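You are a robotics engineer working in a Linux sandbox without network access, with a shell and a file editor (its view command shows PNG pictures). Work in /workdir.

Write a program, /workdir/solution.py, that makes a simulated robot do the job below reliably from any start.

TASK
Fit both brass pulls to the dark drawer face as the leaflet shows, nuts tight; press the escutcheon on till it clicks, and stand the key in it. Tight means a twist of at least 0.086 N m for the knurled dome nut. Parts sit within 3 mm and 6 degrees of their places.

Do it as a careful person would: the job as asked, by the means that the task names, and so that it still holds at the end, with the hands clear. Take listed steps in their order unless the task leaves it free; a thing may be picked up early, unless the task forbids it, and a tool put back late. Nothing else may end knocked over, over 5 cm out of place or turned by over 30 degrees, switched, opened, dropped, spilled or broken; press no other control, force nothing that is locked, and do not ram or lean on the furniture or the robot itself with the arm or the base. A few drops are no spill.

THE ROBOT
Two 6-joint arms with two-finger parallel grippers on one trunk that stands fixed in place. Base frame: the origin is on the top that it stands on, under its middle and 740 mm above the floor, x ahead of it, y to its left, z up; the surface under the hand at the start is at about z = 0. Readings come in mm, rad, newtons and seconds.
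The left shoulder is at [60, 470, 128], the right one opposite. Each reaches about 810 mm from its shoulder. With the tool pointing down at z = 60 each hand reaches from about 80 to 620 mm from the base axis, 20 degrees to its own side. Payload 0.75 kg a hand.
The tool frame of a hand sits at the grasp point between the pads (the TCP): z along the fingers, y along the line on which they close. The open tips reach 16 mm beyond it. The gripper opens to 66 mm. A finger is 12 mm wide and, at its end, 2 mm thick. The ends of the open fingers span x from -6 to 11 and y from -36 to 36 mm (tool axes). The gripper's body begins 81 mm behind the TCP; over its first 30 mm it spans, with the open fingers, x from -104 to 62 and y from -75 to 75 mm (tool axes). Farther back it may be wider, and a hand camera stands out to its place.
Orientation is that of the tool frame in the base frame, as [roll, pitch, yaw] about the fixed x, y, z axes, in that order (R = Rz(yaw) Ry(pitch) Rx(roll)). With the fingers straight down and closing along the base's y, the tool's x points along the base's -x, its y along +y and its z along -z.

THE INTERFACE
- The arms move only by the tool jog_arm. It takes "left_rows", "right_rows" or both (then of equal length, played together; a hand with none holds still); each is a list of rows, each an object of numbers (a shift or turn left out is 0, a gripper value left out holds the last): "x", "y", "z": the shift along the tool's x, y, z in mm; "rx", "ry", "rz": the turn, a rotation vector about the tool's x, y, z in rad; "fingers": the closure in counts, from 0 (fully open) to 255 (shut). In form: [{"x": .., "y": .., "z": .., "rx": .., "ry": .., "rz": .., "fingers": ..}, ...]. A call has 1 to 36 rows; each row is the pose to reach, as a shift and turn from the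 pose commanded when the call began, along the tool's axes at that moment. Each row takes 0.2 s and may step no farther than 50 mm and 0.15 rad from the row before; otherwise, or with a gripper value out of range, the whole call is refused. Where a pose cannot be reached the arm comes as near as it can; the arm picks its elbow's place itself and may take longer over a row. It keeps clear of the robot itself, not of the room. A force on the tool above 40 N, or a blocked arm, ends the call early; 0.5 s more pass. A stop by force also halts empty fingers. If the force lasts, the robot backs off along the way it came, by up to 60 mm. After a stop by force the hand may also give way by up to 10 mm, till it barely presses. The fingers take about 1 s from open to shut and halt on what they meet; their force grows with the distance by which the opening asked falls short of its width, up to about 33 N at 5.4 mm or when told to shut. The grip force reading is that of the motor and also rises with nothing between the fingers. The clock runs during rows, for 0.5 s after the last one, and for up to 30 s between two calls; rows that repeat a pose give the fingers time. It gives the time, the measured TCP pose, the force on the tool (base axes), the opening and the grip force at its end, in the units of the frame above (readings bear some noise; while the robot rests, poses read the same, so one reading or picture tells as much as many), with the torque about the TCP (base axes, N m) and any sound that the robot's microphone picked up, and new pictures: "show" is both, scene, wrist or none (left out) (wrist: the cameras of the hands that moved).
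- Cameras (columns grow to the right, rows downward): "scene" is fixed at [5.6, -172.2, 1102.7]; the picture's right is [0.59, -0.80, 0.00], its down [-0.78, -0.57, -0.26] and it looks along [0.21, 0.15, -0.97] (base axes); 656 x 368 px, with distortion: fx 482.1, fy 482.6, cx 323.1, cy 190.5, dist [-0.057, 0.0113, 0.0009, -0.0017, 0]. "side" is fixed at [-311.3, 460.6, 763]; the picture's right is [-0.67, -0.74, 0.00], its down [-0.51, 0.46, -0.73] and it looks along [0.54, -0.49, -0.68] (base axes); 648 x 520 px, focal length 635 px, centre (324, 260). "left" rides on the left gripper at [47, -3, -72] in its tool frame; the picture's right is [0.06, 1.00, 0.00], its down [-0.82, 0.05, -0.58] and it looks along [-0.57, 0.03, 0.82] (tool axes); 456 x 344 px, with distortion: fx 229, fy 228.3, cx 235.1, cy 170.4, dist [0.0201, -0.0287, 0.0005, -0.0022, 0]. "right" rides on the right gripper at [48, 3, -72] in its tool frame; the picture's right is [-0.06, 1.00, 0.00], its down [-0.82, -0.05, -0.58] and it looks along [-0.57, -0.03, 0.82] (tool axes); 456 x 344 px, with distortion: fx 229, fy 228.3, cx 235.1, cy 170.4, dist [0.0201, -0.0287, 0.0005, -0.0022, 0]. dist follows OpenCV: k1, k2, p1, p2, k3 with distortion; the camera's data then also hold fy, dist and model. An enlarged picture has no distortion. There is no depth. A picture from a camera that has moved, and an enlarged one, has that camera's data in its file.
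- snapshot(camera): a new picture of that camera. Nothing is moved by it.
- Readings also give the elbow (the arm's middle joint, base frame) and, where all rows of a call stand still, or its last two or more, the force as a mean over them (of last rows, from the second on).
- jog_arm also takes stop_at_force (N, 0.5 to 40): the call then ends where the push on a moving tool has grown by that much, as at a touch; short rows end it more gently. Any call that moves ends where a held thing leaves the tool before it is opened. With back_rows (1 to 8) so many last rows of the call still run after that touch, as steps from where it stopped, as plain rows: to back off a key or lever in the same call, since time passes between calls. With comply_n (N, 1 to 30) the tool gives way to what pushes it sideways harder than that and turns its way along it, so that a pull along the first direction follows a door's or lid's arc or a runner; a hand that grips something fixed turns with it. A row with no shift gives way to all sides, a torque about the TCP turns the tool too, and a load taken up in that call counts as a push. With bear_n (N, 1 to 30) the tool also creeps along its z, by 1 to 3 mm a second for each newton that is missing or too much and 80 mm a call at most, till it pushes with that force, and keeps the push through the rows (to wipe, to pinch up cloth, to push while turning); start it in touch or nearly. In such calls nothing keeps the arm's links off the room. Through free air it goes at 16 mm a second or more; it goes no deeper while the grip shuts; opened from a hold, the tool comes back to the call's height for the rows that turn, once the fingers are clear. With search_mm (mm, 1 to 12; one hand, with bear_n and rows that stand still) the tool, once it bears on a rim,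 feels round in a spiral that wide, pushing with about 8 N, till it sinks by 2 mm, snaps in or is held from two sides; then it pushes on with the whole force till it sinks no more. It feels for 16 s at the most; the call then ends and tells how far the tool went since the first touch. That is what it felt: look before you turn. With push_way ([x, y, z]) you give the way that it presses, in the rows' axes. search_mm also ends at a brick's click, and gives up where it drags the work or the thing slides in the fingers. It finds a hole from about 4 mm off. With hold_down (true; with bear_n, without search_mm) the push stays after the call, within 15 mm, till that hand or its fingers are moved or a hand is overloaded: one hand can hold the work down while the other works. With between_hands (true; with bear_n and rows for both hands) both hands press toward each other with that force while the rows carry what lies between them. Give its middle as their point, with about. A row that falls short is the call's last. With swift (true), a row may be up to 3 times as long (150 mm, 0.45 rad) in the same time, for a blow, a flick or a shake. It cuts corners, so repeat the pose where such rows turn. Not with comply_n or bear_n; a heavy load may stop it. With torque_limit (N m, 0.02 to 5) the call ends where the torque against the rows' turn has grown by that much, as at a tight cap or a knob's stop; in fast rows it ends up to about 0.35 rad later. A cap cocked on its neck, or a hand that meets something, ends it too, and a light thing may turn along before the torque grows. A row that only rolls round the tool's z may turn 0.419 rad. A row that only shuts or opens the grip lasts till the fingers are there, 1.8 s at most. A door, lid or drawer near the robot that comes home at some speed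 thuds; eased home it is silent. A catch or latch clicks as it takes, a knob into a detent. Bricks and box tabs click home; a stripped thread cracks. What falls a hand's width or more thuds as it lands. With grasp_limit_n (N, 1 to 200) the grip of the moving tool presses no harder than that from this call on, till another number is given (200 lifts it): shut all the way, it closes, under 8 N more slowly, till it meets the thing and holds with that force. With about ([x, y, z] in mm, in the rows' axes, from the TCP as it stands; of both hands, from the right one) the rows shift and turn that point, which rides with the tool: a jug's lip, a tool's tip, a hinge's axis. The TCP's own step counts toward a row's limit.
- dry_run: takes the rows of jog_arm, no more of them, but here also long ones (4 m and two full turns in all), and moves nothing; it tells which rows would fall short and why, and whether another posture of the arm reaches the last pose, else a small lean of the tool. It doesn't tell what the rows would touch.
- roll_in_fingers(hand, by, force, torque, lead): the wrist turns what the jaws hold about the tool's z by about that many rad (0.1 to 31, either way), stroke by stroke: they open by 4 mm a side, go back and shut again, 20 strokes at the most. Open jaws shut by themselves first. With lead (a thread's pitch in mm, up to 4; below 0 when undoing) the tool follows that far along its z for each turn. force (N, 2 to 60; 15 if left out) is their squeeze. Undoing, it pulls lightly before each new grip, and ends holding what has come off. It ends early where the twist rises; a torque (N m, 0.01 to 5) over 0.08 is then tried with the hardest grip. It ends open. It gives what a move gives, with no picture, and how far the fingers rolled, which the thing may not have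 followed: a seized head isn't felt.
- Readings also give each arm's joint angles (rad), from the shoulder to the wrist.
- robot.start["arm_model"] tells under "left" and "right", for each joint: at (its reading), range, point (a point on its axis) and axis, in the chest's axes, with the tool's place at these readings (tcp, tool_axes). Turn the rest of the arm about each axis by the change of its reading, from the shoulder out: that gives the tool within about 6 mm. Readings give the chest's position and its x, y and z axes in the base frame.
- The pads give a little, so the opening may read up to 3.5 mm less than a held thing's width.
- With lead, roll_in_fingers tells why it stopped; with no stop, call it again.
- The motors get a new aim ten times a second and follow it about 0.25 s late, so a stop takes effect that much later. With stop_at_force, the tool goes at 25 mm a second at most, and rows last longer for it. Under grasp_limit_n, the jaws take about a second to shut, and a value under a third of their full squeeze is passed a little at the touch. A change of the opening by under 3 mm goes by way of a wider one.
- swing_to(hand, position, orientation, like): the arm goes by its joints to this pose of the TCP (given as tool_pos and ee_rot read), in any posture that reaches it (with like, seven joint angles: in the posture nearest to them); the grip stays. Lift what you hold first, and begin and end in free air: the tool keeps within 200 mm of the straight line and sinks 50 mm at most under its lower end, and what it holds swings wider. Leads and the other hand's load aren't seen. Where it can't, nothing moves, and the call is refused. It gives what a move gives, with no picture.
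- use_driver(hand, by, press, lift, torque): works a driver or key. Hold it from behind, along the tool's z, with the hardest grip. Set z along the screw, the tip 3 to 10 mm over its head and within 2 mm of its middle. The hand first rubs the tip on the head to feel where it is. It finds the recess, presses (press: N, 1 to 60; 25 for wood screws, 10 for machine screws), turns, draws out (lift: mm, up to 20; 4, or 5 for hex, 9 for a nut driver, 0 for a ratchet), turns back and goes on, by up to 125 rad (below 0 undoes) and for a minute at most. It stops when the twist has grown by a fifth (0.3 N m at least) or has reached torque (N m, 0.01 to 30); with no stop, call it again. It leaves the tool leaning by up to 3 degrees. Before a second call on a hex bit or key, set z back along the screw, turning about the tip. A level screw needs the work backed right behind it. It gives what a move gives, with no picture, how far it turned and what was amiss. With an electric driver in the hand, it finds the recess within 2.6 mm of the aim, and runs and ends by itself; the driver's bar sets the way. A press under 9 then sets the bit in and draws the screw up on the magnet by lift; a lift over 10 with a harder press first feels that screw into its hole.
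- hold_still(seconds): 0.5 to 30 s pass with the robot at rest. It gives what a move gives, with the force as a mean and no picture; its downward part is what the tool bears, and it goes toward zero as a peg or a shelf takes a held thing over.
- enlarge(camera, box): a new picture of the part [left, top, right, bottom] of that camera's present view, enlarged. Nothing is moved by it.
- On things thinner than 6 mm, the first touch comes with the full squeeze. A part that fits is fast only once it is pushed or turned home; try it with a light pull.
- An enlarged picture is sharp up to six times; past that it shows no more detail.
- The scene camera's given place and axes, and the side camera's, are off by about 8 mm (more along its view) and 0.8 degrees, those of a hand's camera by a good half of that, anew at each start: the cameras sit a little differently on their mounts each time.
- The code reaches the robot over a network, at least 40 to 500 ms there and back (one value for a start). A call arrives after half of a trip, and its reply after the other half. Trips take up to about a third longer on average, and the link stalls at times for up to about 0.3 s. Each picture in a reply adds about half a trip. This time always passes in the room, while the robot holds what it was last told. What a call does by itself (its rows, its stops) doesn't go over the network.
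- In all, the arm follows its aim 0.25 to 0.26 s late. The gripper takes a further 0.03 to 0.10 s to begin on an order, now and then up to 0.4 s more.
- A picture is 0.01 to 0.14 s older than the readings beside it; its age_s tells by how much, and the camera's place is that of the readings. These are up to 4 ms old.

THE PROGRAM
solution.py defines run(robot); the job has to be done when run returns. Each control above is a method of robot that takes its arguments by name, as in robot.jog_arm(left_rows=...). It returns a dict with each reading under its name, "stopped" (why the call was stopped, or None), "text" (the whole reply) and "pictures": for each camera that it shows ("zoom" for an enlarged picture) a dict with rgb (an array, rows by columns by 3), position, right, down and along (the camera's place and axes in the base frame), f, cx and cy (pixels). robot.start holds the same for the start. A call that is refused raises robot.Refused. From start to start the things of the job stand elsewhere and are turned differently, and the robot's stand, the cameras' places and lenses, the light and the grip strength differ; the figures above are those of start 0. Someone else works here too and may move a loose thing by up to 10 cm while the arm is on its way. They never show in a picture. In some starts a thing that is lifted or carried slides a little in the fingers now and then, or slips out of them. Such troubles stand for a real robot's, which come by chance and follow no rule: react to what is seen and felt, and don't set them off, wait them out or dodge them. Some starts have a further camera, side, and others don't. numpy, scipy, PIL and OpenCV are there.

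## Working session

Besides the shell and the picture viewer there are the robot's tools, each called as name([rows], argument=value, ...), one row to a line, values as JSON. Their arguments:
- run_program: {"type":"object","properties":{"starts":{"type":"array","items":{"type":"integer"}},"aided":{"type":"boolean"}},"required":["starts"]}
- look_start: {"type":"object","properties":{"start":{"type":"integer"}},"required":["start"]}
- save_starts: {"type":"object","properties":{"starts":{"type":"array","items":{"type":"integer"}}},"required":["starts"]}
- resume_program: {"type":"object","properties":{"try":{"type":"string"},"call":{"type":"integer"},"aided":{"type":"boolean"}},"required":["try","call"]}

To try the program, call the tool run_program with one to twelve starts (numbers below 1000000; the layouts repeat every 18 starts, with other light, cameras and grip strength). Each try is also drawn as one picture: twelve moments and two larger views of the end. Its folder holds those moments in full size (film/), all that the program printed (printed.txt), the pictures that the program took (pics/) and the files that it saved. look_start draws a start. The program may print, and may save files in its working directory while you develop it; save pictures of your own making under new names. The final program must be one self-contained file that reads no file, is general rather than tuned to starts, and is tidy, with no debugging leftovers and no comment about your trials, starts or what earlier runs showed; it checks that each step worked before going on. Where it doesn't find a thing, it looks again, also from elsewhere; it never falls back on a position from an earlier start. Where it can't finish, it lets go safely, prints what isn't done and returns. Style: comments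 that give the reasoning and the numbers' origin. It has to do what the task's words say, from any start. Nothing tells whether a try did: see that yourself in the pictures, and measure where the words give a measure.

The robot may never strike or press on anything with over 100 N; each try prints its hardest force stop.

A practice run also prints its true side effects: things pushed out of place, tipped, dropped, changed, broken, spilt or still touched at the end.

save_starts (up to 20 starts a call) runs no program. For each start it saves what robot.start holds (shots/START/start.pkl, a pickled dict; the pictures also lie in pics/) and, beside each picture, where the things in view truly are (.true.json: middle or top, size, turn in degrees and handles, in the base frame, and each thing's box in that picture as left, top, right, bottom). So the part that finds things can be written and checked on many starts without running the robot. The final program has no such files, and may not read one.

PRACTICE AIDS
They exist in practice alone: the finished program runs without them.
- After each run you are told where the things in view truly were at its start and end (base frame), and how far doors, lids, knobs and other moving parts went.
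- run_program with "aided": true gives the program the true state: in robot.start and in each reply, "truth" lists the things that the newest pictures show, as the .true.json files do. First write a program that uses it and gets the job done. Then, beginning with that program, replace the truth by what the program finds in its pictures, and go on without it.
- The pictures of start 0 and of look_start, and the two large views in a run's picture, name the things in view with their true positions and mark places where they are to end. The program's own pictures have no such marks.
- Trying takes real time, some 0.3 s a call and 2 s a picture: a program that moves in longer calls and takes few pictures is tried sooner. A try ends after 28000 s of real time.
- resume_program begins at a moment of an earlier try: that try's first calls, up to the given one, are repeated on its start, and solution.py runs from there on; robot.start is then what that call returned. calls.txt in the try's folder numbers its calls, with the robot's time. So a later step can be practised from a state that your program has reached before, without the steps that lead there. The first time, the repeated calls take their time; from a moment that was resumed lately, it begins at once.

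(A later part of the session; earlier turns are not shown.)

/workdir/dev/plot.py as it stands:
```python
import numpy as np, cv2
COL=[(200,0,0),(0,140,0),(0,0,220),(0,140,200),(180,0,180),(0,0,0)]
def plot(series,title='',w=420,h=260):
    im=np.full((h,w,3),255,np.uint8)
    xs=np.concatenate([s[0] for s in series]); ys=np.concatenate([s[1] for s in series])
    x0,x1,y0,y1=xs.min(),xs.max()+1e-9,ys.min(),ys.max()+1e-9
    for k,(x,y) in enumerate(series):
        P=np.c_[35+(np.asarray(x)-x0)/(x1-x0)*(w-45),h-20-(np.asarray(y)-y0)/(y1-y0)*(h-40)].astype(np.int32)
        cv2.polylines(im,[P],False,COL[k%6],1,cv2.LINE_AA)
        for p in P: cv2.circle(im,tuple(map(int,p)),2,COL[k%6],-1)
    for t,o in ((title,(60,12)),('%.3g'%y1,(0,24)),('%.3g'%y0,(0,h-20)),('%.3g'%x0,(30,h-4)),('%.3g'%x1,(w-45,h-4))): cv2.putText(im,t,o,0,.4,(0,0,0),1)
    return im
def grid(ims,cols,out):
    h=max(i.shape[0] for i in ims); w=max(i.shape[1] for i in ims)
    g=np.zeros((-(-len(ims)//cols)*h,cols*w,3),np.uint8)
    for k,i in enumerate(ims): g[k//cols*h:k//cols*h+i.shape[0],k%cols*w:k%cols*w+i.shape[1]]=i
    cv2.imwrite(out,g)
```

```bash
cd /workdir && cat src/50_arm.py src/80_job.py
```

```text
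# ---------------------------------------------------------------- the arm

# Link lengths from the robot's arm model; the upper arm is cranked by CRANK rad.
UPPER_ARM, FOREARM, HAND, CRANK = 305.9, 300.0, 199.8, 0.1959
# The model's joint ranges less 0.05 rad for offsets and lag, with the elbow up
# and the wrist bent downward. Joints are counted alike on both arms.
LOWEST = np.array([-3.0, -1.76, 0.33, -3.0, 0.15, -3.0])
HIGHEST = np.array([3.0, 1.17, 3.05, 3.0, 2.15, 3.0])
TIPS = 16.0             # the fingertips' z in the tool frame
WIDEST = 66.0


def forward(q):
    """The tool's pose as seen from the shoulder."""
    plane = turn(UP * q[0])
    upper, fore = q[1] + CRANK, q[1] + q[2]
    wrist = plane @ (UPPER_ARM * np.sin(upper) + FOREARM * np.sin(fore), 0,
                     UPPER_ARM * np.cos(upper) + FOREARM * np.cos(fore))
    axes = plane @ turn(Y_AXIS * fore) @ turn(UP * q[3]) @ turn(Y_AXIS * q[4]) @ turn(UP * q[5])
    return Pose(axes, wrist + HAND * axes[:, 2])


def backward(pose):
    """The joints for such a pose; if it is too far, the arm points at it, all but straight."""
    wrist = pose.p - HAND * pose.R[:, 2]
    bend = np.arccos(np.clip((wrist @ wrist - UPPER_ARM ** 2 - FOREARM ** 2)
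                             / (2 * UPPER_ARM * FOREARM), -1, np.cos(0.13)))
    upper = (np.arctan2(length(wrist[:2]), wrist[2])
             - np.arctan2(FOREARM * np.sin(bend), UPPER_ARM + FOREARM * np.cos(bend)))
    waist = np.arctan2(wrist[1], wrist[0])
    rest = (turn(UP * waist) @ turn(Y_AXIS * (upper + bend))).T @ pose.R
    return np.array([waist, upper - CRANK, bend + CRANK, np.arctan2(rest[1, 2], rest[0, 2]),
                     np.arccos(np.clip(rest[2, 2], -1, 1)), np.arctan2(rest[2, 1], -rest[2, 0])])


def lag(q, way):
    """By how much the soft joints rest beyond their command, when last moved that way.

    Weight makes shoulder and elbow sag, and friction holds every joint back; the
    figures are in rad, fitted to where the arm comes to rest in many postures."""
    shoulder = 0.016 * np.sin(q[1] + CRANK) + 0.010 * np.sin(q[1] + q[2])
    return (np.array([0, shoulder, 0.011 * np.sin(q[1] + q[2]), 0, 0, 0])
            - way * np.array([0.0045, 0.0025 + 0.56 * abs(shoulder), 0.009, 0.002, 0.002, 0.006]))


def given_camera(picture):
    return Pose(orthonormal(np.c_[picture["right"], picture["down"], picture["along"]]), picture["position"])


def finger_rim(gap, side, height=30.0):
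    """A finger's outline as the hand's camera sees it, in the tool frame.

    It runs down the inner far edge, along the 10 mm tip and up the outer near
    edge; the slopes were fitted to enlarged pictures of the fingers."""
    y = gap / 2
    return np.array([(-1.8 - 0.355 * height, y + 0.096 * height, TIPS - height),
                     (-1.8, y, TIPS), (8.2, y, TIPS), (8.2, y + 1.5, TIPS),
                     (8.2 + 0.187 * height, y + 1.5 + 0.47 * height, TIPS - height)]) * (1, side, 1)


class Arm:
    """One arm: where it truly is, and how to get it to a pose in spite of its soft joints."""

    def __init__(self, robot, name):
        self.robot, self.name = robot, name
        start = robot.start
        self.shoulder = np.add(start["chest position"], start["arm_model"][name]["point"][1])
        self.side = np.sign(self.shoulder[1])
        self.offsets = np.zeros(6)          # true joint angles less those read
        self.base = Pose(p=self.shoulder)   # where the shoulder truly is
        self.learned = np.zeros((2, 6))     # further lag, moving backward and forward
        self.bias = np.zeros(3)             # of the position reading, against the pictures' data
        self.balance = np.ones(3)           # gains that undo the camera's colour cast
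        self.heard = ""                     # the sounds since they were last cleared
        self.load = np.zeros((0, 3))        # points of what it holds, in the tool frame
        self.read(start)
        self.aim = self.q - lag(self.q, 0)  # the joints' command
        # Where the readings put the camera on the hand (the place is their mean over
        # many turns of the wrist), and where it truly sits.
        picture = start["pictures"][name]
        self.given_mount = Pose(self.tool.R.T @ given_camera(picture).R, (47.5, -2.85 * self.side, -71.7))
        self.mount = self.given_mount
        self.whole = View(picture, None)    # for its lens

    # -- where it is

    def read(self, reply):
        """The pose reads finer than the joints do, so the joints are taken from it."""
        self.reply = reply
        axes = Rotation.from_euler("xyz", reply[self.name + "_ee_rot"]).as_matrix()
        self.q = backward(Pose(axes, reply[self.name + "_tool_pos"] + self.bias - self.shoulder))
        self.gap = reply[self.name + "_finger_gap"]
        self.twist = reply[self.name + "_torque"][2]
        self.heard += " ".join(line for line in reply["text"].splitlines() if line.startswith("heard"))

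    def tool_at(self, q):
        return self.base @ forward(q + self.offsets)

    @property
    def tool(self):
        return self.tool_at(self.q)

    def solve(self, pose):
        q = backward(self.base.inverse() @ pose) - self.offsets
        q[5] = wrap(q[5])
        return q

    def reaches(self, pose):
        q = self.solve(pose)
        return bool(np.all((q > LOWEST) & (q < HIGHEST)))

    # -- what it sees

    def look(self, point=None, size=0.0):
        """A picture from the hand; given a point, enlarged to about size mm round it."""
        if point is None:
            picture = self.robot.snapshot(camera=self.name)["pictures"][self.name]
        else:
            local = self.tool.inverse()(point)
            half = self.whole.lens[0, 0] * size / length(local - self.mount.p) / 2
            half = np.clip(half / self.whole.size[1], 1 / 12, 1 / 2) * self.whole.size
            centre = np.clip(self.whole.pixels(local, self.mount), half, self.whole.size - half)
            box = np.r_[centre - half, centre + half].tolist()
            picture = self.robot.enlarge(camera=self.name, box=box)["pictures"]["zoom"]
        # The picture's own data are later and steadier than the last reading.
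        tool = given_camera(picture) @ self.given_mount.inverse()
        self.bias += 0.25 * np.clip(tool.p - self.reply[self.name + "_tool_pos"] - self.bias, -1, 1)
        self.q = backward(tool.moved(-self.shoulder))
        view = View(picture, self.tool @ self.mount, self.q, self.balance)
        self.hide_fingers(view, self.gap)
        return view

    def hide_fingers(self, view, gap):
        """Marks the pixels behind the fingers and their carriages."""
        mask = np.zeros(view.hidden.shape, np.uint8)
        for side in (-1, 1):
            rim = np.r_[finger_rim(gap, side, 75)[:-1], finger_rim(gap, side, 46)[-1:]]
            rim = np.r_[rim, rim[[-1, 0]] + (0, 90 * side, 0)]
            rim = np.concatenate([np.linspace(a, b, 8) for a, b in zip(rim, np.roll(rim, -1, 0))])
            cv2.fillPoly(mask, [np.int32(np.rint(view.pixels(rim, self.mount)))], 1)
        view.hidden = grown(mask, 1 + view.zoom)

    # -- how it moves

    def jog(self, rows, aim, **options):
        """Plays rows that end at the joint command aim. Tells whether a torque limit ended them."""
        self.read(self.robot.jog_arm(**{self.name + "_rows": rows}, **options))
        stopped = self.reply["stopped"]
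        self.aim = self.q if stopped else aim       # a stop makes the measured pose the command
        if stopped and not ("torque_limit" in options and "torque" in stopped):
            raise Trouble(f"the {self.name} arm stopped: {stopped}")
        return bool(stopped)

    def send(self, aims, **fingers):
        """Plays joint commands as rows, which count from the pose commanded before."""
        while len(aims):
            back, rows = forward(self.aim).inverse(), []
            for aim in aims[:36]:
                step = back @ forward(aim)
                rows.append(dict(zip(("x", "y", "z", "rx", "ry", "rz"),
                                     np.r_[step.p, turn_of(step.R)].tolist()), **fingers))
                if length(turn_of(step.R)) > 2.9:       # beyond half a turn the vector flips
                    break
            self.jog(rows, aims[len(rows) - 1])
            aims = aims[len(rows):]

    def roll(self, angle, step=0.4, **options):
        """Turns the last joint alone; positive is clockwise with the fingers down."""
        rows = [{"rz": float(a)} for a in np.linspace(0, angle, int(np.ceil(abs(angle) / step)) + 1)[1:]]
        return self.jog(rows + rows[-1:], self.aim + angle * np.eye(6)[5], **options)

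    def aim_for(self, q, way):
        """The command that brings the joints to q, each moving its way (-1, 0 or 1)."""
        return q - lag(q, way) - ((1 - way) * self.learned[0] + (1 + way) * self.learned[1]) / 2

    def follow(self, path, rest=2, learn=False):
        """Moves through joint angles; a joint that need not move is left unloaded.

        The arm needs about a second to come to rest, so rest rows repeat the end.
        With learn, what it then still lacks is added to later commands."""
        aims, before = [self.aim], self.q
        for q in path:
            way = np.sign(q - before) * (np.abs(q - before) > 0.0004)
            aim = self.aim_for(q, way)
            step = forward(aims[-1]).inverse() @ forward(aim)
            # A row may go 50 mm and 0.15 rad.
            parts = int(max(length(step.p) / 46, length(turn_of(step.R)) / 0.14,
                            np.abs(aim - aims[-1]).max() / 0.2)) + 1
            aims.extend(np.linspace(aims[-1], aim, parts + 1)[1:])
            before = q
        self.send(aims[1:] + aims[-1:] * rest)
        if learn:
            self.learned += 0.6 * np.clip(self.q - before, -0.008, 0.008) * (way == [[-1], [1]])
            self.learned = np.clip(self.learned, -0.015, 0.015)

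    def line(self, start, pose, step=36.0):
        """Joint angles from joints start to the pose, eased at both ends.

        The tool keeps evenly to its height and to its distance from the shoulder, so
        it neither dips on the way nor cuts in close to the arm's own foot."""
        end = np.clip(self.solve(pose), LOWEST, HIGHEST)
        ends = [self.tool_at(q).p - self.shoulder for q in (start, end)]
        first, last = (np.array([length(p[:2]), np.arctan2(p[1], p[0]), p[2]]) for p in ends)
        turns = np.abs(end - start)
        count = max(length(ends[1] - ends[0]) / step,
                    (turns[0] + turns[3:].max()) / 0.13 if turns[3:].max() > 0.3 else 0)
        speeds = np.minimum(np.arange(1, int(count) + 2 + (count > 1)), 2.0)
        speeds = np.minimum(speeds, speeds[::-1])
        path = []
        for part in np.cumsum(speeds) / speeds.sum():
            # Turning as the joints would keeps the wrist's roll within its range.
            even = start + (end - start) * part
            radius, heading, height = first + (last - first) * part
            place = self.shoulder + (radius * np.cos(heading), radius * np.sin(heading), height)
            q = self.solve(Pose(self.tool_at(even).R, place))
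            path.append(np.clip(even + wrap(q - even), LOWEST, HIGHEST))
        return path

    def path_through(self, poses, step=36.0):
        path = [self.q]
        for pose in poses:
            path += self.line(path[-1], pose, step)
        return path[1:]

    def move(self, *poses, step=36.0, rest=2):
        self.follow(self.path_through(poses, step), rest)

    def anchor(self):
        """Makes the command known exactly, by giving one afresh. Only in free air."""
        self.aim = self.aim_for(self.q, np.zeros(6))
        pose = forward(self.aim).moved(self.shoulder)
        self.read(self.robot.swing_to(
            hand=self.name, like=list(self.reply[self.name + "_joint angles"]), position=pose.p.tolist(),
            orientation=Rotation.from_matrix(pose.R).as_euler("xyz").tolist()))

    def levers(self, q, point):
        """How a point that rides with the tool moves with each of the three big joints."""
        here = self.tool_at(q)(point)
        return np.array([(self.tool_at(q + 1e-4 * e)(point) - here) / 1e-4 for e in np.eye(6)[:3]]).T

    def pinned(self, pose, point, slack=0.012):
        """Joints that put a point (tool axes) where the pose has it.

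        The wrist joints stick and then jump by 0.008 rad, or 1.6 mm at the fingers.
        Those that are nearly right stay as they are and the big joints make up for them."""
        q = self.solve(pose)
        q[3:] = np.where(np.abs(q - self.q)[3:] < slack, self.q[3:], q[3:])
        for _ in range(2):
            q[:3] += np.linalg.solve(self.levers(q, point), pose(point) - self.tool_at(q)(point))
        return q

    def settle(self, pose, point, above, within=0.4, tries=9):
        """Holds a point above where the pose has it, so that the shoulder alone, in
        lowering it, takes it there. Gives the mm by which it would still miss."""
        for attempt in range(tries + 1):
            goal = self.pinned(pose, point)
            levers = self.levers(goal, point)
            down = levers[:, 1] / -levers[2, 1]
            error = self.tool(point) - pose(point)
            miss = error + down * error[2]
            turned = np.abs(goal - self.q)[3:].max() > 0
            if attempt == tries or (length(miss) < within and abs(error[2] - above) < 1.5 and not turned):
                return length(miss)
            goal[1] += above / levers[2, 1]
            # Waist and elbow move in steps too: one that is good enough is left alone.
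            sideways = levers[:2] + np.outer(down[:2], levers[2])
            good = np.abs(goal - self.q)[:3] * np.linalg.norm(sideways, axis=0) < 0.7 * within
            good[1] = abs(error[2] - above) < 1 and good[2]
            goal[:3] = np.where(good & ~turned, self.q[:3], goal[:3])
            self.follow([goal], rest=3, learn=True)

    def sink(self, depth, point):
        """Lowers a point by the shoulder alone. What it meets holds it back at little force."""
        goal = self.q.copy()
        goal[1] -= depth / self.levers(goal, point)[2, 1]
        self.follow(np.linspace(self.q, goal, 2 + int(abs(depth) / 3))[1:])

    def relax(self):
        """Takes off the push that the soft joints keep up against what the tool touches."""
        self.follow([self.q], rest=0)

    def grip(self, gap):
        """Opens or shuts the fingers to about that gap; the counts are from trials in air."""
        counts = np.interp(gap, (0, 9.9, 21.9, 34.8, 50.7, WIDEST), (255, 215, 170, 120, 60, 0))
        self.send([self.aim] * 2, fingers=int(counts))


# ---------------------------------------------------------------- knowing the bench

# Poses for the survey, as for fanned(). Between them the two hands see the whole bench.
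# They stay above anything on it, and the upper arm never leans back toward the wall.
SWEEP = [(15, 330, 240, 12), (8, 450, 235, 10), (40, 460, 235, 10), (68, 450, 225, 10),
         (58, 320, 240, 12), (75, 230, 260, 25), (96, 258, 255, 16), (0, 230, 260, 25)]
PARKED = (5, 300, 240, 10)
# Calibration views of the studs, as (wrist roll, tilt, distance). Most are close to the
# postures used in fitting; the tilted and far ones tell the joints' errors apart.
STUDIES = [(0, 0, 170), (0, 0.3, 230), (1.2, -0.25, 180), (1.2, 0, 170), (2.5, 0, 175), (1.6, 0.3, 260),
           (0, -0.3, 200), (-1.2, 0, 170), (-1.6, 0.3, 240), (-2.5, 0, 175)]


class Bench:
    """The two arms, the drawer face and the loose things, as far as they are known."""

    def __init__(self, robot):
        self.arms = [Arm(robot, "left"), Arm(robot, "right")]
        self.room = Room(self.arms)
        self.face = None
        self.things = []
        self.fitted = []        # (kind, pose) of the parts on the drawer face

    def park(self, arm):
        if length(arm.tool.p - fanned(arm, *PARKED).p) > 30:
            self.room.go(arm, fanned(arm, *PARKED), rest=0)

    def use(self, arm):
        """Only one arm is ever over the middle of the bench."""
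        for other in self.arms:
            if other is not arm:
                self.park(other)
        return arm

    def refurnish(self):
        self.room.furnish([(thing.place, thing.radius, thing.height) for thing in self.things])

    def sweep(self, arm, shift=0.0):
        """The survey's pictures from one hand, with the headings shifted by some degrees."""
        views = []
        self.use(arm).grip(WIDEST)
        for heading, *rest in SWEEP:
            pose = fanned(arm, heading + shift, *rest)
            if self.room.admits(arm, pose):
                self.room.go(arm, pose)
                views.append(arm.look())
        return views

    def study(self, arm):
        """Wide and enlarged pictures of the studs that the arm can work on."""
        places = [self.face((x, 4, 10)) for x in (-105, 105)]
        places = [place for place in places if length((place - arm.shoulder)[:2]) < 610]
        views = []
        self.use(arm)
        for n, (roll, tilt, distance) in enumerate(STUDIES):
            for place in np.roll(places, n, axis=0):
                heading = angle_about(UP, X_AXIS, place - arm.shoulder)
                pose = sighting_pose(arm, place, heading + roll, tilt, distance)
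                if self.room.admits(arm, pose):
                    self.room.go(arm, pose)
                    views += [arm.look(), arm.look(place, 130)]
                    break
        return views

    def learn(self):
        """Surveys the bench, and calibrates both arms against the drawer face."""
        for arm in self.arms:
            arm.anchor()
            self.park(arm)
        survey = {arm: self.sweep(arm) for arm in self.arms}
        fingers = {arm: fit_mount(arm, survey[arm]) for arm in self.arms}
        for arm in self.arms:
            balance_colours(arm, survey[arm])
        everything = sum(survey.values(), [])
        self.face, _ = calibrate(self.arms, survey, fingers, rough_face(everything), [None])
        self.room.chart(everything, self.face)
        self.things = sightings(everything, self.room)
        self.refurnish()
        views = {arm: survey[arm] + self.study(arm) for arm in self.arms[::-1]}
        self.face, misfit = calibrate(self.arms, views, fingers, self.face, [None, 6, 4, 3, 2])
        if misfit > 1:
            raise Trouble("the pictures of the drawer face do not agree with one another")
        self.room.chart(everything, self.face)
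        self.take_stock(everything)
        self.room.open |= self.room.board       # from now on, a part might fall there

    def fixed_brass(self):
        """Points on the studs, the escutcheon's pins and the parts that are fitted."""
        pins = [KEYHOLE + (x, 0, z) for x in (-16, 16) for z in (1, PIN_HEIGHT)]
        return np.concatenate([self.face(np.r_[pins, *(STUDS + UP * z for z in range(2, 22, 3))])]
                              + [pose(kind.shape.cloud) for kind, pose in self.fitted])

    def screened(self, view):
        """The view with that brass left out, as it would merge with a loose part's."""
        mask = np.zeros(view.hidden.shape, np.uint8)
        points = self.fixed_brass()
        for pixel, reach in zip(view.pixels(points), np.linalg.norm(points - view.camera.p, axis=1)):
            cv2.circle(mask, np.int32(pixel).tolist(), int(3.8 * view.lens[0, 0] / reach) + 2, 1, -1)
        view.hidden = view.hidden | (mask > 0)
        return view

    def look(self, arm, *target):
        return self.screened(arm.look(*target))

    def take_stock(self, views):
        self.things = sightings([self.screened(view) for view in views], self.room)
        self.refurnish()
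        # Gloves and stains can pass for steel, and would be given the tall key's berth.
        for thing in sorted(self.things, key=lambda thing: -thing.size):
            if thing.metal == "steel" and thing in self.things:
                if any(other.kind is KEY for other in self.things):
                    self.things.remove(thing)
                else:
                    self.examine(thing)
        self.refurnish()

    def survey(self):
        """Looks the whole bench over again, from other places than before."""
        shift = DICE.uniform(-8, 8)
        self.take_stock([view for arm in self.arms for view in self.sweep(arm, shift)])

    def approach(self, thing, tilt):
        """Takes the nearest arm that can see the thing to one viewpoint; gives both."""
        for arm in sorted(self.arms, key=lambda arm: length(arm.shoulder - thing.place)):
            poses = viewpoints(self.room, arm, thing.place, thing.size, tilt)
            if poses:
                if self.use(arm).gap < WIDEST - 3:
                    arm.grip(WIDEST)
                self.room.go(arm, poses[0])
                return arm, poses[1]
        raise Trouble("neither arm can get a view of it")

    def sighted(self, arm, thing):
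        """The thing as the hand sees it now, or None. It may have been moved by 10 cm."""
        others = [other for other in self.things if other is not thing]
        near = [seen for seen in sightings([self.look(arm)], self.room)
                if seen.metal == thing.metal and length(seen.place - thing.place) < 130
                and not any(other.covers(seen) for other in others)]
        return min(near, key=lambda seen: length(seen.place - thing.place) - seen.size / 2, default=None)

    def examine(self, thing):
        """Finds out from close by what a thing is and how it lies; gives it, or None."""
        seen, part = thing, None
        for tilt in (0.25 if thing.metal == "steel" else 0.1, 0.4, -0.15):
            arm, second = self.approach(seen, tilt)
            expected, seen = seen.place, self.sighted(arm, thing)
            if seen is None:
                if not thing.kind:
                    break
                seen = thing
            elif length(seen.place - expected) < 35:
                field = max(seen.size + 35, 70)
                views = [self.look(arm, seen.place, field)]
                self.room.go(arm, second)
                views.append(self.look(arm, seen.place, field))
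                score, kind, pose = identify([kind for kind in HOLDS if seen.may_be(kind)],
                                             views, seen.place, self.face)
                if score > 0.7:
                    part = Thing.known(kind, bit_to_slot(pose, views) if kind is KEY else pose, views)
                    part.next = thing.next
                    break
        self.things = [other for other in self.things if other is not thing and not (part and part.covers(other))]
        self.things += [part] if part else []
        self.refurnish()
        return part

    def find(self, kind):
        """A loose part of that kind, with its pose known.

        The one farthest to the side comes first: those in the middle, which either arm
        can take, are best kept for the seats that are left over."""
        for attempt in range(3):
            while True:
                likely = [thing for thing in self.things if thing.may_be(kind)]
                # A bail's thin wire may have shown in pieces only.
                likely = likely or [thing for thing in self.things if not thing.kind and thing.metal == kind.metal]
                if not likely:
                    break
                thing = max(likely, key=lambda thing: abs(thing.place[1]) + 1000 * thing.next)
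                if thing.pose:
                    return thing
                self.examine(thing)
            if attempt < 2:
                self.survey()
        raise Missing(f"no {kind.name} is to be found")
```

run_program(starts=[0,12,4])

```text
start 0: the program ran to its end; ended at 463 s after 294 calls; force stops 0; side effects: none; picture: runs/017_start0/film.png
truly, at the start (base frame, mm): brass backplate middle [264.0, 273.0, 22.0], turned -91.0 degrees; brass bail middle [182.0, 193.0, 3.0], turned 118.0 degrees; brass backplate middle [344.0, 230.0, 22.0], turned -106.0 degrees; brass bail middle [193.0, 348.0, 3.0], turned 79.0 degrees; brass pivot collar middle [232.0, -111.0, 6.0], turned 123.0 degrees; brass pivot collar middle [338.0, -319.0, 15.0], turned -172.0 degrees; brass pivot collar middle [433.0, -373.0, 6.0], turned 175.0 degrees; brass pivot collar middle [321.0, -469.0, 15.0], turned -122.0 degrees; steel drawer key middle [363.0, -456.0, 41.0], turned -90.0 degrees; knurled dome nut middle [379.0, -87.0, 7.0], turned -153.0 degrees; knurled dome nut middle [181.0, -108.0, 7.0], turned -96.0 degrees; knurled dome nut middle [119.0, -166.0, 7.0], turned 129.0 degrees; knurled dome nut middle [197.0, -527.0, 7.0], turned -42.0 degrees; brass escutcheon middle [289.0, -384.0, 10.0], turned -112.0 degrees; brasses leaflet middle [553.0, -115.0, 133.0], turned -87.0 degrees; work gloves middle [598.0, 349.0, 13.0], turned -70.0 degrees
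truly, at the end (base frame, mm): brass backplate middle [264.0, 273.0, 22.0], turned -91.0 degrees; brass bail middle [182.0, 193.0, 3.0], turned 118.0 degrees; brass backplate middle [344.0, 230.0, 22.0], turned -106.0 degrees; brass bail middle [193.0, 348.0, 3.0], turned 79.0 degrees; brass pivot collar middle [232.0, -111.0, 6.0], turned 123.0 degrees; brass pivot collar middle [338.0, -319.0, 15.0], turned -172.0 degrees; brass pivot collar middle [433.0, -373.0, 6.0], turned 175.0 degrees; brass pivot collar middle [321.0, -469.0, 15.0], turned -122.0 degrees; steel drawer key middle [325.0, -101.0, 48.0], turned -90.0 degrees; knurled dome nut middle [379.0, -87.0, 7.0], turned -153.0 degrees; knurled dome nut middle [181.0, -108.0, 7.0], turned -96.0 degrees; knurled dome nut middle [119.0, -166.0, 7.0], turned 129.0 degrees; knurled dome nut middle [197.0, -527.0, 7.0], turned -42.0 degrees; brass escutcheon middle [328.0, -100.0, 37.0], turned -90.0 degrees; brasses leaflet middle [553.0, -115.0, 133.0], turned -87.0 degrees; work gloves middle [598.0, 349.0, 13.0], turned -70.0 degrees
Trying again, as the key does not lie on its seat.
rk
    self.fit_all(kind)
    ~~~~~~~~~~~~^^^^^^
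  File "solution.py", line 2024, in fit_all
    self.advance(kind)
    ~~~~~~~~~~~~^^^^^^
  File "solution.py", line 2117, in g
    r=f(*a,**k)
  File "solution.py", line 2002, in advance
    thing = self.find(kind)
  File "solution.py", line 1738, in find
    raise Missing(f"no {kind.name} is to be found")
<run_path>.Missing: no key is to be found

start 12: the program ran to its end; ended at 706 s after 448 calls; force stops 0; side effects: none; picture: runs/017_start12/film.png
truly, at the start (base frame, mm): brass backplate middle [287.0, 468.0, 21.0], turned -92.0 degrees; brass bail middle [210.0, 180.0, 3.0], turned -80.0 degrees; brass backplate middle [367.0, 467.0, 22.0], turned -95.0 degrees; brass bail middle [227.0, 344.0, 15.0], turned -36.0 degrees; brass pivot collar middle [213.0, 7.0, 6.0], turned -173.0 degrees; brass pivot collar middle [98.0, -208.0, 6.0], turned -42.0 degrees; brass pivot collar middle [162.0, -350.0, 6.0], turned 28.0 degrees; brass pivot collar middle [497.0, -252.0, 6.0], turned 71.0 degrees; steel drawer key middle [363.0, -256.0, 41.0], turned -90.0 degrees; knurled dome nut middle [409.0, 63.0, 7.0], turned -60.0 degrees; knurled dome nut middle [277.0, -98.0, 7.0], turned -114.0 degrees; knurled dome nut middle [75.0, -58.0, 7.0], turned -86.0 degrees; knurled dome nut middle [399.0, 21.0, 7.0], turned 98.0 degrees; brass escutcheon middle [358.0, -208.0, 10.0], turned -92.0 degrees; brasses leaflet middle [557.0, 113.0, 133.0], turned -84.0 degrees
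truly, at the end (base frame, mm): brass backplate middle [287.0, 468.0, 21.0], turned -92.0 degrees; brass bail middle [210.0, 180.0, 3.0], turned -80.0 degrees; brass backplate middle [367.0, 467.0, 22.0], turned -95.0 degrees; brass bail middle [227.0, 344.0, 15.0], turned -36.0 degrees; brass pivot collar middle [213.0, 7.0, 6.0], turned -173.0 degrees; brass pivot collar middle [98.0, -208.0, 6.0], turned -42.0 degrees; brass pivot collar middle [162.0, -350.0, 6.0], turned 28.0 degrees; brass pivot collar middle [497.0, -252.0, 6.0], turned 71.0 degrees; steel drawer key middle [354.0, 90.0, 40.0], turned 0.0 degrees; knurled dome nut middle [409.0, 63.0, 7.0], turned -60.0 degrees; knurled dome nut middle [277.0, -98.0, 7.0], turned -114.0 degrees; knurled dome nut middle [75.0, -58.0, 7.0], turned -86.0 degrees; knurled dome nut middle [399.0, 21.0, 7.0], turned 98.0 degrees; brass escutcheon middle [329.0, 100.0, 37.0], turned -91.0 degrees; work gloves middle [598.0, 549.0, 13.0], turned -70.0 degrees; brasses leaflet middle [557.0, 113.0, 133.0], turned -84.0 degrees
Trying again, as the escutcheon does not go on.
Trying again, as the key has slipped in the fingers.
rk
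    self.fit_all(kind)
    ~~~~~~~~~~~~^^^^^^
  File "solution.py", line 2024, in fit_all
    self.advance(kind)
    ~~~~~~~~~~~~^^^^^^
  File "solution.py", line 2117, in g
    r=f(*a,**k)
  File "solution.py", line 2002, in advance
    thing = self.find(kind)
  File "solution.py", line 1738, in find
    raise Missing(f"no {kind.name} is to be found")
<run_path>.Missing: no key is to be found

start 4: the program ran to its end; ended at 543 s after 273 calls; force stops 0; side effects: none; picture: runs/017_start4/film.png
truly, at the start (base frame, mm): brass backplate middle [272.0, 385.0, 22.0], turned -90.0 degrees; brass bail middle [353.0, 222.0, 18.0], turned 126.0 degrees; brass backplate middle [347.0, 365.0, 22.0], turned -83.0 degrees; brass bail middle [176.0, 335.0, 3.0], turned -17.0 degrees; brass pivot collar middle [141.0, -58.0, 6.0], turned 47.0 degrees; brass pivot collar middle [178.0, -342.0, 6.0], turned 42.0 degrees; brass pivot collar middle [91.0, -92.0, 6.0], turned -157.0 degrees; brass pivot collar middle [184.0, -260.0, 6.0], turned 39.0 degrees; steel drawer key middle [363.0, -356.0, 41.0], turned -90.0 degrees; knurled dome nut middle [384.0, 77.0, 7.0], turned 140.0 degrees; knurled dome nut middle [475.0, -216.0, 7.0], turned 20.0 degrees; knurled dome nut middle [294.0, -351.0, 16.0], turned -23.0 degrees; knurled dome nut middle [110.0, -271.0, 7.0], turned -1.0 degrees; brass escutcheon middle [311.0, -265.0, 10.0], turned -94.0 degrees; work gloves middle [598.0, 449.0, 13.0], turned -70.0 degrees; brasses leaflet middle [535.0, 40.0, 133.0], turned -97.0 degrees
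truly, at the end (base frame, mm): brass backplate middle [321.0, 104.0, 39.0], turned -90.0 degrees; brass bail middle [300.0, -105.0, 40.0], turned -89.0 degrees; brass backplate middle [321.0, -104.0, 39.0], turned -90.0 degrees; brass bail middle [299.0, 104.0, 40.0], turned -90.0 degrees; brass pivot collar middle [141.0, -58.0, 6.0], turned 47.0 degrees; brass pivot collar middle [178.0, -342.0, 6.0], turned 42.0 degrees; brass pivot collar middle [91.0, -92.0, 6.0], turned -157.0 degrees; brass pivot collar middle [184.0, -260.0, 6.0], turned 39.0 degrees; steel drawer key middle [363.0, -356.0, 41.0], turned -90.0 degrees; knurled dome nut middle [384.0, 77.0, 7.0], turned 140.0 degrees; knurled dome nut middle [475.0, -216.0, 7.0], turned 20.0 degrees; knurled dome nut middle [294.0, -351.0, 16.0], turned -23.0 degrees; knurled dome nut middle [110.0, -271.0, 7.0], turned -1.0 degrees; brass escutcheon middle [311.0, -265.0, 10.0], turned -94.0 degrees; work gloves middle [598.0, 449.0, 13.0], turned -70.0 degrees; magnifying glass middle [630.0, -460.0, 9.0], turned -115.0 degrees
Trying again, as the backplate is not where it was seen.
```

```bash
cd /workdir && cut -c1-200 runs/017_start4/log.txt
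```

```text
[101 196]  sighted right [ 373. -341.   55.] 18 -> (array([ 375., -341.,   55.]), 25)
[104 199]  identify ['key'] [ 375. -341.   55.] -> 0.85 key [ 373.2 -340.7   11.2] y92 t2
[104 199] stock b117,-263/14 b334,377/107 b191,-250/19 b303,-338/15 b144,-49/20 b167,345/69 b187,-331/19 b481,-198/16 b318,-251/50 b345,210/11 b94,-84/21 b266,400/107 b381,94/17 b355,238/68 s374,-342/
[104 199] face [316.2  13.6  36. ] y-88 t0 cpu 43
[104 199] CHECK backplate
[107 206]  sighted left [266. 401.  10.] 108 -> (array([262., 393.,  10.]), 112)
[110 209]  identify ['bac', 'bai'] [262. 393.  10.] -> 0.89 backplate [260.9 397.1  19.8] y-88 t1
[110 209]  PICK backplate left [260.9 397.1  19.8] y-88 t1 tool t1 q5 1.2
[113 217]    fit pick backplate [260.9 397.3  19.6] y-88 t1 0.91
[115 221]    settle 0.54 in 1 [ 0.8 -0.2  2.7]
[116 222]    sink 4.2 [ 0.4 -0.1 -1.2] [0 0 2]
[117 224]    shut 49.1
[118 226]   held [ 3.3 -2.  13.3] y180 t180 gap 49.1 28.4
[118 226] CHECK mount backplate
[118 226]  MOUNT backplate left [317.4 118.6  36. ]
[120 230]    fit measure_held backplate [315.8  78.6  93.6] y-89 t1 0.96
[120 230]   in hand moved [-0.4  0.1 -0.2] [-0.7 -0.4 -0. ] gap 49.1
[123 236]    settle 0.11 in 2 [ 0.3 -0.2  1.8]
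[124 238]    sink 9.5 [ 0.3 -0.3 -6.6] [-1  0  2]
[126 241]    sink 8.7 [  0.6  -0.7 -18.5] [-5  6 11]
[131 246]    fit check_seat backplate [318.  118.2  36. ] y-88 t0 0.99
[131 246] DONE backplate
[131 246] CHECK backplate
[133 253]  sighted left [335. 378.  10.] 108 -> (array([338., 383.,  10.]), 112)
[136 256]  identify ['bac', 'bai'] [338. 383.  10.] -> 0.87 backplate [336.1 379.6  19.2] y-82 t2
[136 256]  PICK backplate left [336.1 379.6  19.2] y-82 t2 tool t2 q5 1.2
[139 266]    fit pick backplate [336.1 379.3  19.2] y-82 t1 0.87
[141 269]    settle 0.08 in 1 [ 1.3 -0.5  3.7]
[142 271]    sink 5.2 [ 0.3 -0.1 -1.6] [-2  1  2]
[143 273]    shut 48.8
[144 275]   held [ 3.3 -2.  12.9] y180 t180 gap 48.8 29.3
[144 275]  PUT backplate left [188.6  13.6   3.1] y-41 t0 tool t-0
[147 286]    sink 9.6 [-148.7 -363.5  -17.9] [0 4 9]
[150 290] CHECK backplate
[150 290]  PICK backplate right [188.   14.6   0. ] y-41 t0 tool t-0 q5 -1.1
[154 302]    fit pick backplate [189.4  16.5   0. ] y-40 t0 -0.06
[154 302] TROUBLE the backplate is not where it was seen
[154 302] CHECK recover
[156 304] CHECK backplate
[159 314]  sighted left [188.  15.   1.] 104 -> (array([216., -41.,  10.]), 98)
[162 323]  sighted right [188.  15.   1.] 104 -> (array([214., -46.,  10.]), 99)
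[165 326]  identify ['bac', 'bai'] [214. -46.  10.] -> 0.85 backplate [217.6 -47.   -2.5] y-41 t1
[165 326]  PICK backplate right [217.6 -47.   -2.5] y-41 t1 tool t1 q5 -1.1
[168 334]    fit pick backplate [216.2 -46.3  -1.3] y-41 t0 0.90
[170 338]    settle 0.42 in 1 [0.  1.1 4.5]
[171 340]    sink 6.0 [-0.3  0.5  3.2] [-2 -7  8]
[172 342]    shut 48.8
[173 344]   held [ 3.8  2.  17.7] y-0 t180 gap 49.3 28.7
[173 344] CHECK mount backplate
[173 344]  MOUNT backplate right [323.1 -91.3  36. ]
[175 349]    fit measure_held backplate [363.1 -90.9  84.3] y-89 t0 0.93
[175 349]   in hand moved [ 0.5 -0.1 -1.4] [-0.2 -0.3  0.4] gap 49.3
[178 355]    settle 0.23 in 2 [0.4 0.4 2.8]
[179 357]    sink 9.5 [-0.2 -0.5 -5.9] [-1 -2  1]
[181 360]    sink 8.9 [  0.5   0.5 -21.3] [-4 -6  8]
[186 366]    fit check_seat backplate [323.8 -90.4  35.9] y-88 t0 0.99
[186 366] DONE backplate
[186 366] CHECK bail
[189 374]  sighted left [167. 345.  10.] 70 -> (array([170., 351.,  10.]), 70)
[192 378]  identify ['bac', 'bai', 'esc'] [170. 351.  10.] -> 0.95 bail [173.6 363.2   3.5] y-16 t3
[192 378]  PICK bail left [173.6 363.2   3.5] y-16 t3 tool t3 q5 -0.5
[195 385]    fit pick bail [173.6 363.    3.3] y-16 t3 0.96
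[197 389]    settle 0.13 in 1 [ 2.  -2.3  4.4]
[198 391]    sink 5.9 [-0.6  0.7 -0.8] [-3  4  8]
[199 392]    shut 6.8
[200 394]   held [ 2.2 38.  12.1] y-180 t180 gap 6.8 28.9
[200 394] CHECK mount bail
[200 394]  MOUNT bail left [317.4 118.6  40. ]
[202 398]    fit measure_held bail [237.  118.6  75.4] y-88 t1 0.97
[202 398]   in hand moved [ 0.7  0.  -0.5] [-0.3 -0.3 -0.3] gap 6.8
[206 405]    settle 0.33 in 3 [ 0.1 -0.   2. ]
[207 407]    sink 9.5 [-0.1 -0.1 -3.9] [-4  6  6]
[208 409]    sink 6.1 [ 0.2 -0.5 -3.9] [-2  4  9]
[213 415]    fit check_seat bail [317.9 117.3  40. ] y-89 t0 0.91
[213 415] DONE bail
[213 415] CHECK bail
[216 423]  sighted right [ 319. -252.   10.] 50 -> (array([ 320., -252.,   10.]), 53)
[219 426]  identify ['bac', 'bai', 'esc'] [ 320. -252.   10.] -> 0.96 escutcheon [ 318.2 -251.5    9. ] y-92 t1
[222 436]  sighted left [356. 238.  10.] 69 -> (array([347., 237.,  10.]), 74)
[225 439]  identify ['bac', 'bai', 'esc'] [347. 237.  10.] -> 0.94 bail [332.6 226.7  12.5] y128 t26
[225 439]  PICK bail left [332.6 226.7  12.5] y128 t26 tool t26 q5 0.0
[228 450]    fit pick bail [332.5 226.5  12.5] y128 t26 0.94
[232 457]    settle 0.53 in 3 [ 0.2 -1.   3.3]
[233 459]    sink 3.3 [ 1. -2.  0.] [-1  1  2]
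[234 461]    shut 6.9
[235 462]   held [  5.5 -38.   13.9] y0 t179 gap 6.6 28.6
[235 462]  PUT bail left [227.6   6.4   2.8] y-87 t1 tool t-0
[239 476]    sink 11.1 [-173.7 -242.3  -19.2] [-1  6  8]
[242 480] CHECK bail
[242 480]  PICK bail right [227.9   4.8   4. ] y-87 t0 tool t-0 q5 -0.3
[247 496]    fit pick bail [227.    5.3   4. ] y-87 t0 0.95
[253 506]    settle 0.32 in 5 [0.6 1.5 5.2]
[254 508]    sink 6.7 [ 0.7  0.8 -0.1] [-2 -4  3]
[255 509]    shut 7.2
[256 511]   held [  3.8 -38.   12.7] y-0 t180 gap 7.2 29.2
[256 511] CHECK mount bail
[256 511]  MOUNT bail right [323.1 -91.3  40. ]
[258 515]    fit measure_held bail [403.  -91.1  74.8] y-89 t1 0.96
[258 515]   in hand moved [ 0.6 -0.3 -0.2] [-0.4 -1.1  0.9] gap 7.2
[265 529]    settle 0.25 in 6 [0.4 0.3 2.2]
[266 531]    sink 9.5 [ 0.2 -0.2 -3.7] [-1 -2  8]
[267 532]    sink 6.3 [ 0.3  0.1 -3.7] [-4 -6  8]
[272 538]    fit check_seat bail [323.5 -90.9  40. ] y-88 t0 0.99
[272 538] DONE bail
[273 543] END cpu 74
```

```bash
cd /workdir && cut -c1-200 runs/017_start0/log.txt | head -80; cat dev/lib.py
```

```text
[101 176]  sighted right [ 371. -455.   55.] 21 -> (array([ 371., -454.,   55.]), 24)
[104 178]  identify ['key'] [ 371. -454.   55.] -> 0.85 key [ 370.5 -451.1   10.5] y91 t2
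[104 178] stock b236,-108/18 b185,-106/14 b330,-467/21 b178,193/70 b439,-368/19 b261,276/107 b343,-313/22 b123,-166/15 b206,-524/15 b184,349/70 b381,-83/18 b341,228/107 b295,-380/49 s370,-452/26
[104 178] face [318.2 -96.4  36. ] y-89 t0 cpu 46
[104 178] CHECK escutcheon
[106 183]  sighted right [ 296. -381.   10.] 50 -> (array([ 297., -382.,   10.]), 52)
[109 185]  identify ['bac', 'bai', 'esc'] [ 297. -382.   10.] -> 0.95 escutcheon [ 294.3 -381.     9.5] y-112 t1
[109 185]  PICK escutcheon right [ 294.3 -381.     9.5] y-112 t1 tool t1 q5 -0.9
[112 195]    fit pick escutcheon [ 294.3 -380.5    9.3] y-111 t1 0.93
[117 202]    settle 0.47 in 4 [1.6 0.5 4.4]
[118 203]    sink 5.9 [ 0.1 -0.1  0.8] [-5 -1  9]
[119 205]    shut 36.2
[120 206]   held [ 3.1  1.4 16.1] y0 t180 gap 36.2 33.3
[120 206] CHECK mount escutcheon
[120 206]  MOUNT escutcheon right [330.2 -96.3  36. ]
[122 211]    fit measure_held escutcheon [289.8 -94.7  71.3] y-89 t0 0.93
[122 211]   in hand moved [-0.6 -0.   0.2] [ 0.2  0.2 -0.5] gap 36.2
[124 214]    settle 0.27 in 1 [-0.   0.4  1.6]
[125 216]    !! ["right joints allow a turn about the tool's z of: [3.665, -2.269]", 'heard: snap']
[125 216]    sink 9.5 [ 0.1  0.5 -5.9] [-3 -5  3]
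[126 217]    sink 5.6 [ 0.2  0.5 -5.9] [-4 -6  7]
[132 225]    settle 0.57 in 2 [0.3 1.4 5.4]
[136 229]    fit check_seat escutcheon [330.2 -95.8  36. ] y-89 t0 0.89
[136 229] DONE escutcheon
[136 229] CHECK key
[136 229]  PICK key right [ 370.5 -451.1   10.5] y-89 t2 tool t2 q5 -0.0
[139 235]    fit pick key [ 372.  -450.9   10.5] y-89 t2 0.86
[142 239]    settle 0.37 in 2 [1.2 0.3 4. ]
[143 241]    sink 4.0 [-0.2  0.5  0.1] [-5  0  0]
[144 242]    shut 3.0
[145 244]   held [ 2.6  0.  57.1] y-90 t179 gap 3.0 32.6
[145 244] CHECK mount key
[145 244]  MOUNT key right [330.2 -96.3  23.6]
[147 248]    fit measure_held key [ 328.  -136.6   83.2] y-90 t0 0.87
[147 248]   in hand moved [ 1.6 -0.1  0.2] [ 0.1 -0.1  0.4] gap 3.0
[155 260]    settle 0.26 in 7 [0.1 0.6 2.7]
[156 262]    sink 9.5 [ 0.4  0.5 -1.1] [-3 -4  5]
[157 263]    sink -6.0 [-0.6  0.3  2.5] [ 1  1 -3]
[159 265]    fit measure_held key [ 327.2 -138.3   80.6] y-89 t2 0.90
[159 265]   in hand moved [ 0.8 -0.8  0.7] [ 0.8  1.7 -0.1] gap 3.0
[161 269]    settle 0.38 in 1 [0.7 0.7 3.1]
[162 271]    sink 9.5 [-0.2  0.6 -1.8] [-3 -4  5]
[163 272]    sink -6.0 [-0.5  0.9  2. ] [ 2  2 -3]
[164 274]    settle 0.09 in 1 [0.2 0.4 2.2]
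[165 276]    sink 9.5 [-0.6 -0.1 -3. ] [0 0 6]
[166 277]    sink -6.0 [-0.9 -0.4  1.8] [ 2  2 -2]
[169 281]    settle 0.39 in 3 [0.7 0.4 2.9]
[170 283]    sink 9.5 [ 0.4 -0.1 -1.6] [-3 -6  5]
[171 285]    sink -6.0 [-0.2 -0.3  3.1] [ 1  2 -3]
[174 289]    settle 0.19 in 3 [0.2 0.6 2.7]
[175 291]    sink 9.5 [ 0.1  0.1 -1.7] [-3 -6  4]
[176 292]    sink -6.0 [0.1 0.5 2.7] [ 2  3 -3]
[183 302]    settle 0.39 in 7 [ 0.4 -0.   2.3]
[184 304]    sink 9.5 [ 0.2 -0.5 -1.6] [-2 -3  8]
[185 306]    sink -6.0 [ 0.1 -0.2  3.8] [ 1  3 -3]
[187 308]    fit measure_held key [ 329.4 -136.2   81.7] y-89 t1 0.93
[187 308]   in hand moved [ 0.2 -0.2  0.9] [0.2 1.1 0. ] gap 3.0
[190 313]    settle 0.26 in 2 [0.1 0.5 1.7]
[191 314]    sink 9.5 [-0.6 -0.1 -2.7] [-4 -6  8]
[192 316]    sink -6.0 [-0.8  0.8  3.3] [ 2  4 -2]
[193 318]    settle 0.31 in 1 [0.1 0.6 3.5]
[194 319]    sink 9.5 [-0.8 -0.9 -3.5] [-1 -1  4]
[195 321]    sink -6.0 [-1.  -0.4  1.7] [ 2  3 -4]
[201 329]    settle 0.20 in 6 [0.4 0.2 2.7]
[202 331]    sink 9.5 [ 0.4 -0.2 -2.4] [-4 -6  6]
[203 333]    sink -6.0 [1.1 1.9 4.6] [ 4  5 -2]
[204 334]    settle 0.17 in 1 [0.6 0.5 3.8]
[205 336]    sink 9.5 [-0.4 -0.7 -6.2] [-3 -5  0]
[207 338]    sink 8.4 [ -0.1  -0.6 -19.6] [-1 -4  2]
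[212 344]    fit check_seat key [330.2 -96.3  23.6] y-89 t0 0.02
[212 344] TROUBLE the key does not lie on its seat
[212 344] CHECK recover
[214 345] CHECK key
[216 348]  sighted right [330. -96.  72.] 26 -> None
[218 352]  sighted right [330. -96.  72.] 26 -> None
[220 356]  sighted right [330. -96.  72.] 26 -> None
[256 407] stock b236,-108/19 b262,276/107 b330,-465/21 b185,-106/14 b178,193/70 b205,-525/15 b440,-368/19 b123,-166/15 b184,349/70 b343,-312/22 b381,-84/18 b342,227/107 b366,-61/13
[294 462]  sighted right [ 288. -295.   55.] 57 -> None
[294 462] stock b236,-108/19 b185,-106/14 b178,193/70 b330,-466/21 b440,-368/19 b262,277/107 b205,-524/15 b343,-312/22 b123,-166/15 b184,349/70 b381,-83/18 b343,227/107
[294 462] TROUBLE no key is to be found
import os,sys,glob,pickle,warnings; sys.path.insert(0,'/workdir/dev')
for _f in sorted(glob.glob('/workdir/src/*.py')): exec(compile(open(_f).read(),_f,'exec'))
from plot import plot,grid
np.set_printoptions(precision=2,suppress=True,linewidth=170)
def show(v,pts=(),lines=(),txt='',k=1):
    im=np.clip(v.rgb,0,255).astype(np.uint8)[:,:,::-1].copy()
    im[v.hidden]=im[v.hidden]//2+np.uint8([40,0,0])
    if k!=1: im=cv2.resize(im,None,fx=k,fy=k,interpolation=cv2.INTER_CUBIC)
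    C=[(0,255,0),(255,0,255),(255,255,0),(0,0,255)]
    for n,P in enumerate(pts):
        for p in np.asarray(P).reshape(-1,2): cv2.circle(im,tuple(np.int32((p*k+(k-1)/2)*16).tolist()),10,C[n%4],-1,cv2.LINE_AA,4)
    for P in lines: cv2.polylines(im,[np.int32((np.asarray(P)*k+(k-1)/2)*16)],False,(0,0,255),1,cv2.LINE_AA,4)
    cv2.putText(im,txt,(3,14),0,.45,(0,255,0),1); return im
def stream(f):
    out=[]
    with open(f,'rb') as h:
        while True:
            try: out.append(pickle.load(h))
            except EOFError: return out
def unpack(r):
    r=dict(r)
    if r.get('pictures'): r['pictures']={k:dict(p,rgb=cv2.imdecode(p['rgb'],1)) for k,p in r['pictures'].items()}
    return r
class Fake:
    def __init__(s,start): s.start=start
def shot(n): return pickle.load(open('/workdir/shots/%d/start.pkl'%n,'rb'))
def load_views(run,CAMQ=True):
    R=stream('/workdir/runs/%s/rec.pkl'%run); D=stream('/workdir/runs/%s/data.pkl'%run); st=unpack(R[0][2])
    arms=[Arm(Fake(st),h) for h in('left','right')]; out={a:[] for a in arms}
    for d in D:
        if d['tag']=='view':
            a=arms[d['arm']=='right']; p=list(unpack(R[d['n']][2])['pictures'].values())[0]
            if CAMQ:
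                M=Pose(turn((-.4902,-.4612,1.4594) if a.side>0 else (-.4696,-.4979,1.5742)),(47.47,-a.side*2.85,-71.7))
                d['q']=backward((Pose(orthonormal(np.c_[p['right'],p['down'],p['along']]),p['position'])@M.inverse()).moved(-a.shoulder))
            v=View(p,a.tool_at(d['q'])@a.mount,d['q']); v.what=d['what']; a.hide_fingers(v,66); out[a].append(v)
    return arms,out
def calibrated(s):
    arms,V=load_views('008_start%d'%s); A,R,p=pickle.load(open('/workdir/v/cal%d.pkl'%s,'rb'))
    for a,(o,r,mR,mp) in zip(arms,A):
        a.offsets,a.rise,a.mount=o,r,Pose(mR,mp)
        for v in V[a]: v.camera=a.tool_at(v.joints)@a.mount; a.hide_fingers(v,66)
    return arms,V,Pose(R,p)
class Run:
    """A recorded try: its views with the cameras they had, and the calibrated state."""
    def __init__(s,name):
        s.name=name; s.R=stream('/workdir/runs/%s/rec.pkl'%name); s.D=stream('/workdir/runs/%s/data.pkl'%name)
        s.start=unpack(s.R[0][2]); s.n=int(name.split('start')[1]); s.V={d['n']:d for d in s.D if d['tag']=='view'}
        st=[d for d in s.D if d['tag']=='state']
        if st:
            st=st[0]
            if os.path.exists('/workdir/v/st_%s.pkl'%name): st=pickle.load(open('/workdir/v/st_%s.pkl'%name,'rb'))
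            s.face=Pose(*st['face']); s.learned_at=st['n']
            if 'arm_model' not in s.start: s.start['arm_model']=shot(0)['arm_model']; s.start['pictures']=shot(s.n%18)['pictures']
            s.arms=[Arm(Fake(s.start),h) for h in('left','right')]
            for a,(o,r,R,p,b,bias,l,g) in zip(s.arms,st['arms']): a.offsets,a.base,a.mount,a.balance=o,(Pose(*r) if isinstance(r,tuple) else Pose(p=a.shoulder+UP*r)),Pose(R,p),b
    def view(s,n):
        d=s.V[n]; a=s.arms[d['arm']=='right']; p=list(unpack(s.R[n][2])['pictures'].values())[0]
        v=View(p,a.tool_at(d['q'])@a.mount,d['q'],a.balance); a.hide_fingers(v,d['gap']); v.arm=a; v.n=n; return v
    def tagged(s,tag): return [d for d in s.D if d['tag']==tag]
LOOKS=['014_start16']+['015_start%d'%s for s in (2,3,4,9,12,13,15)]
NAMES={'brass backplate':PLATE,'brass bail':BAIL,'brass pivot collar':COLLAR,'knurled dome nut':NUT,'brass escutcheon':ESCUTCHEON,'steel drawer key':KEY}
```

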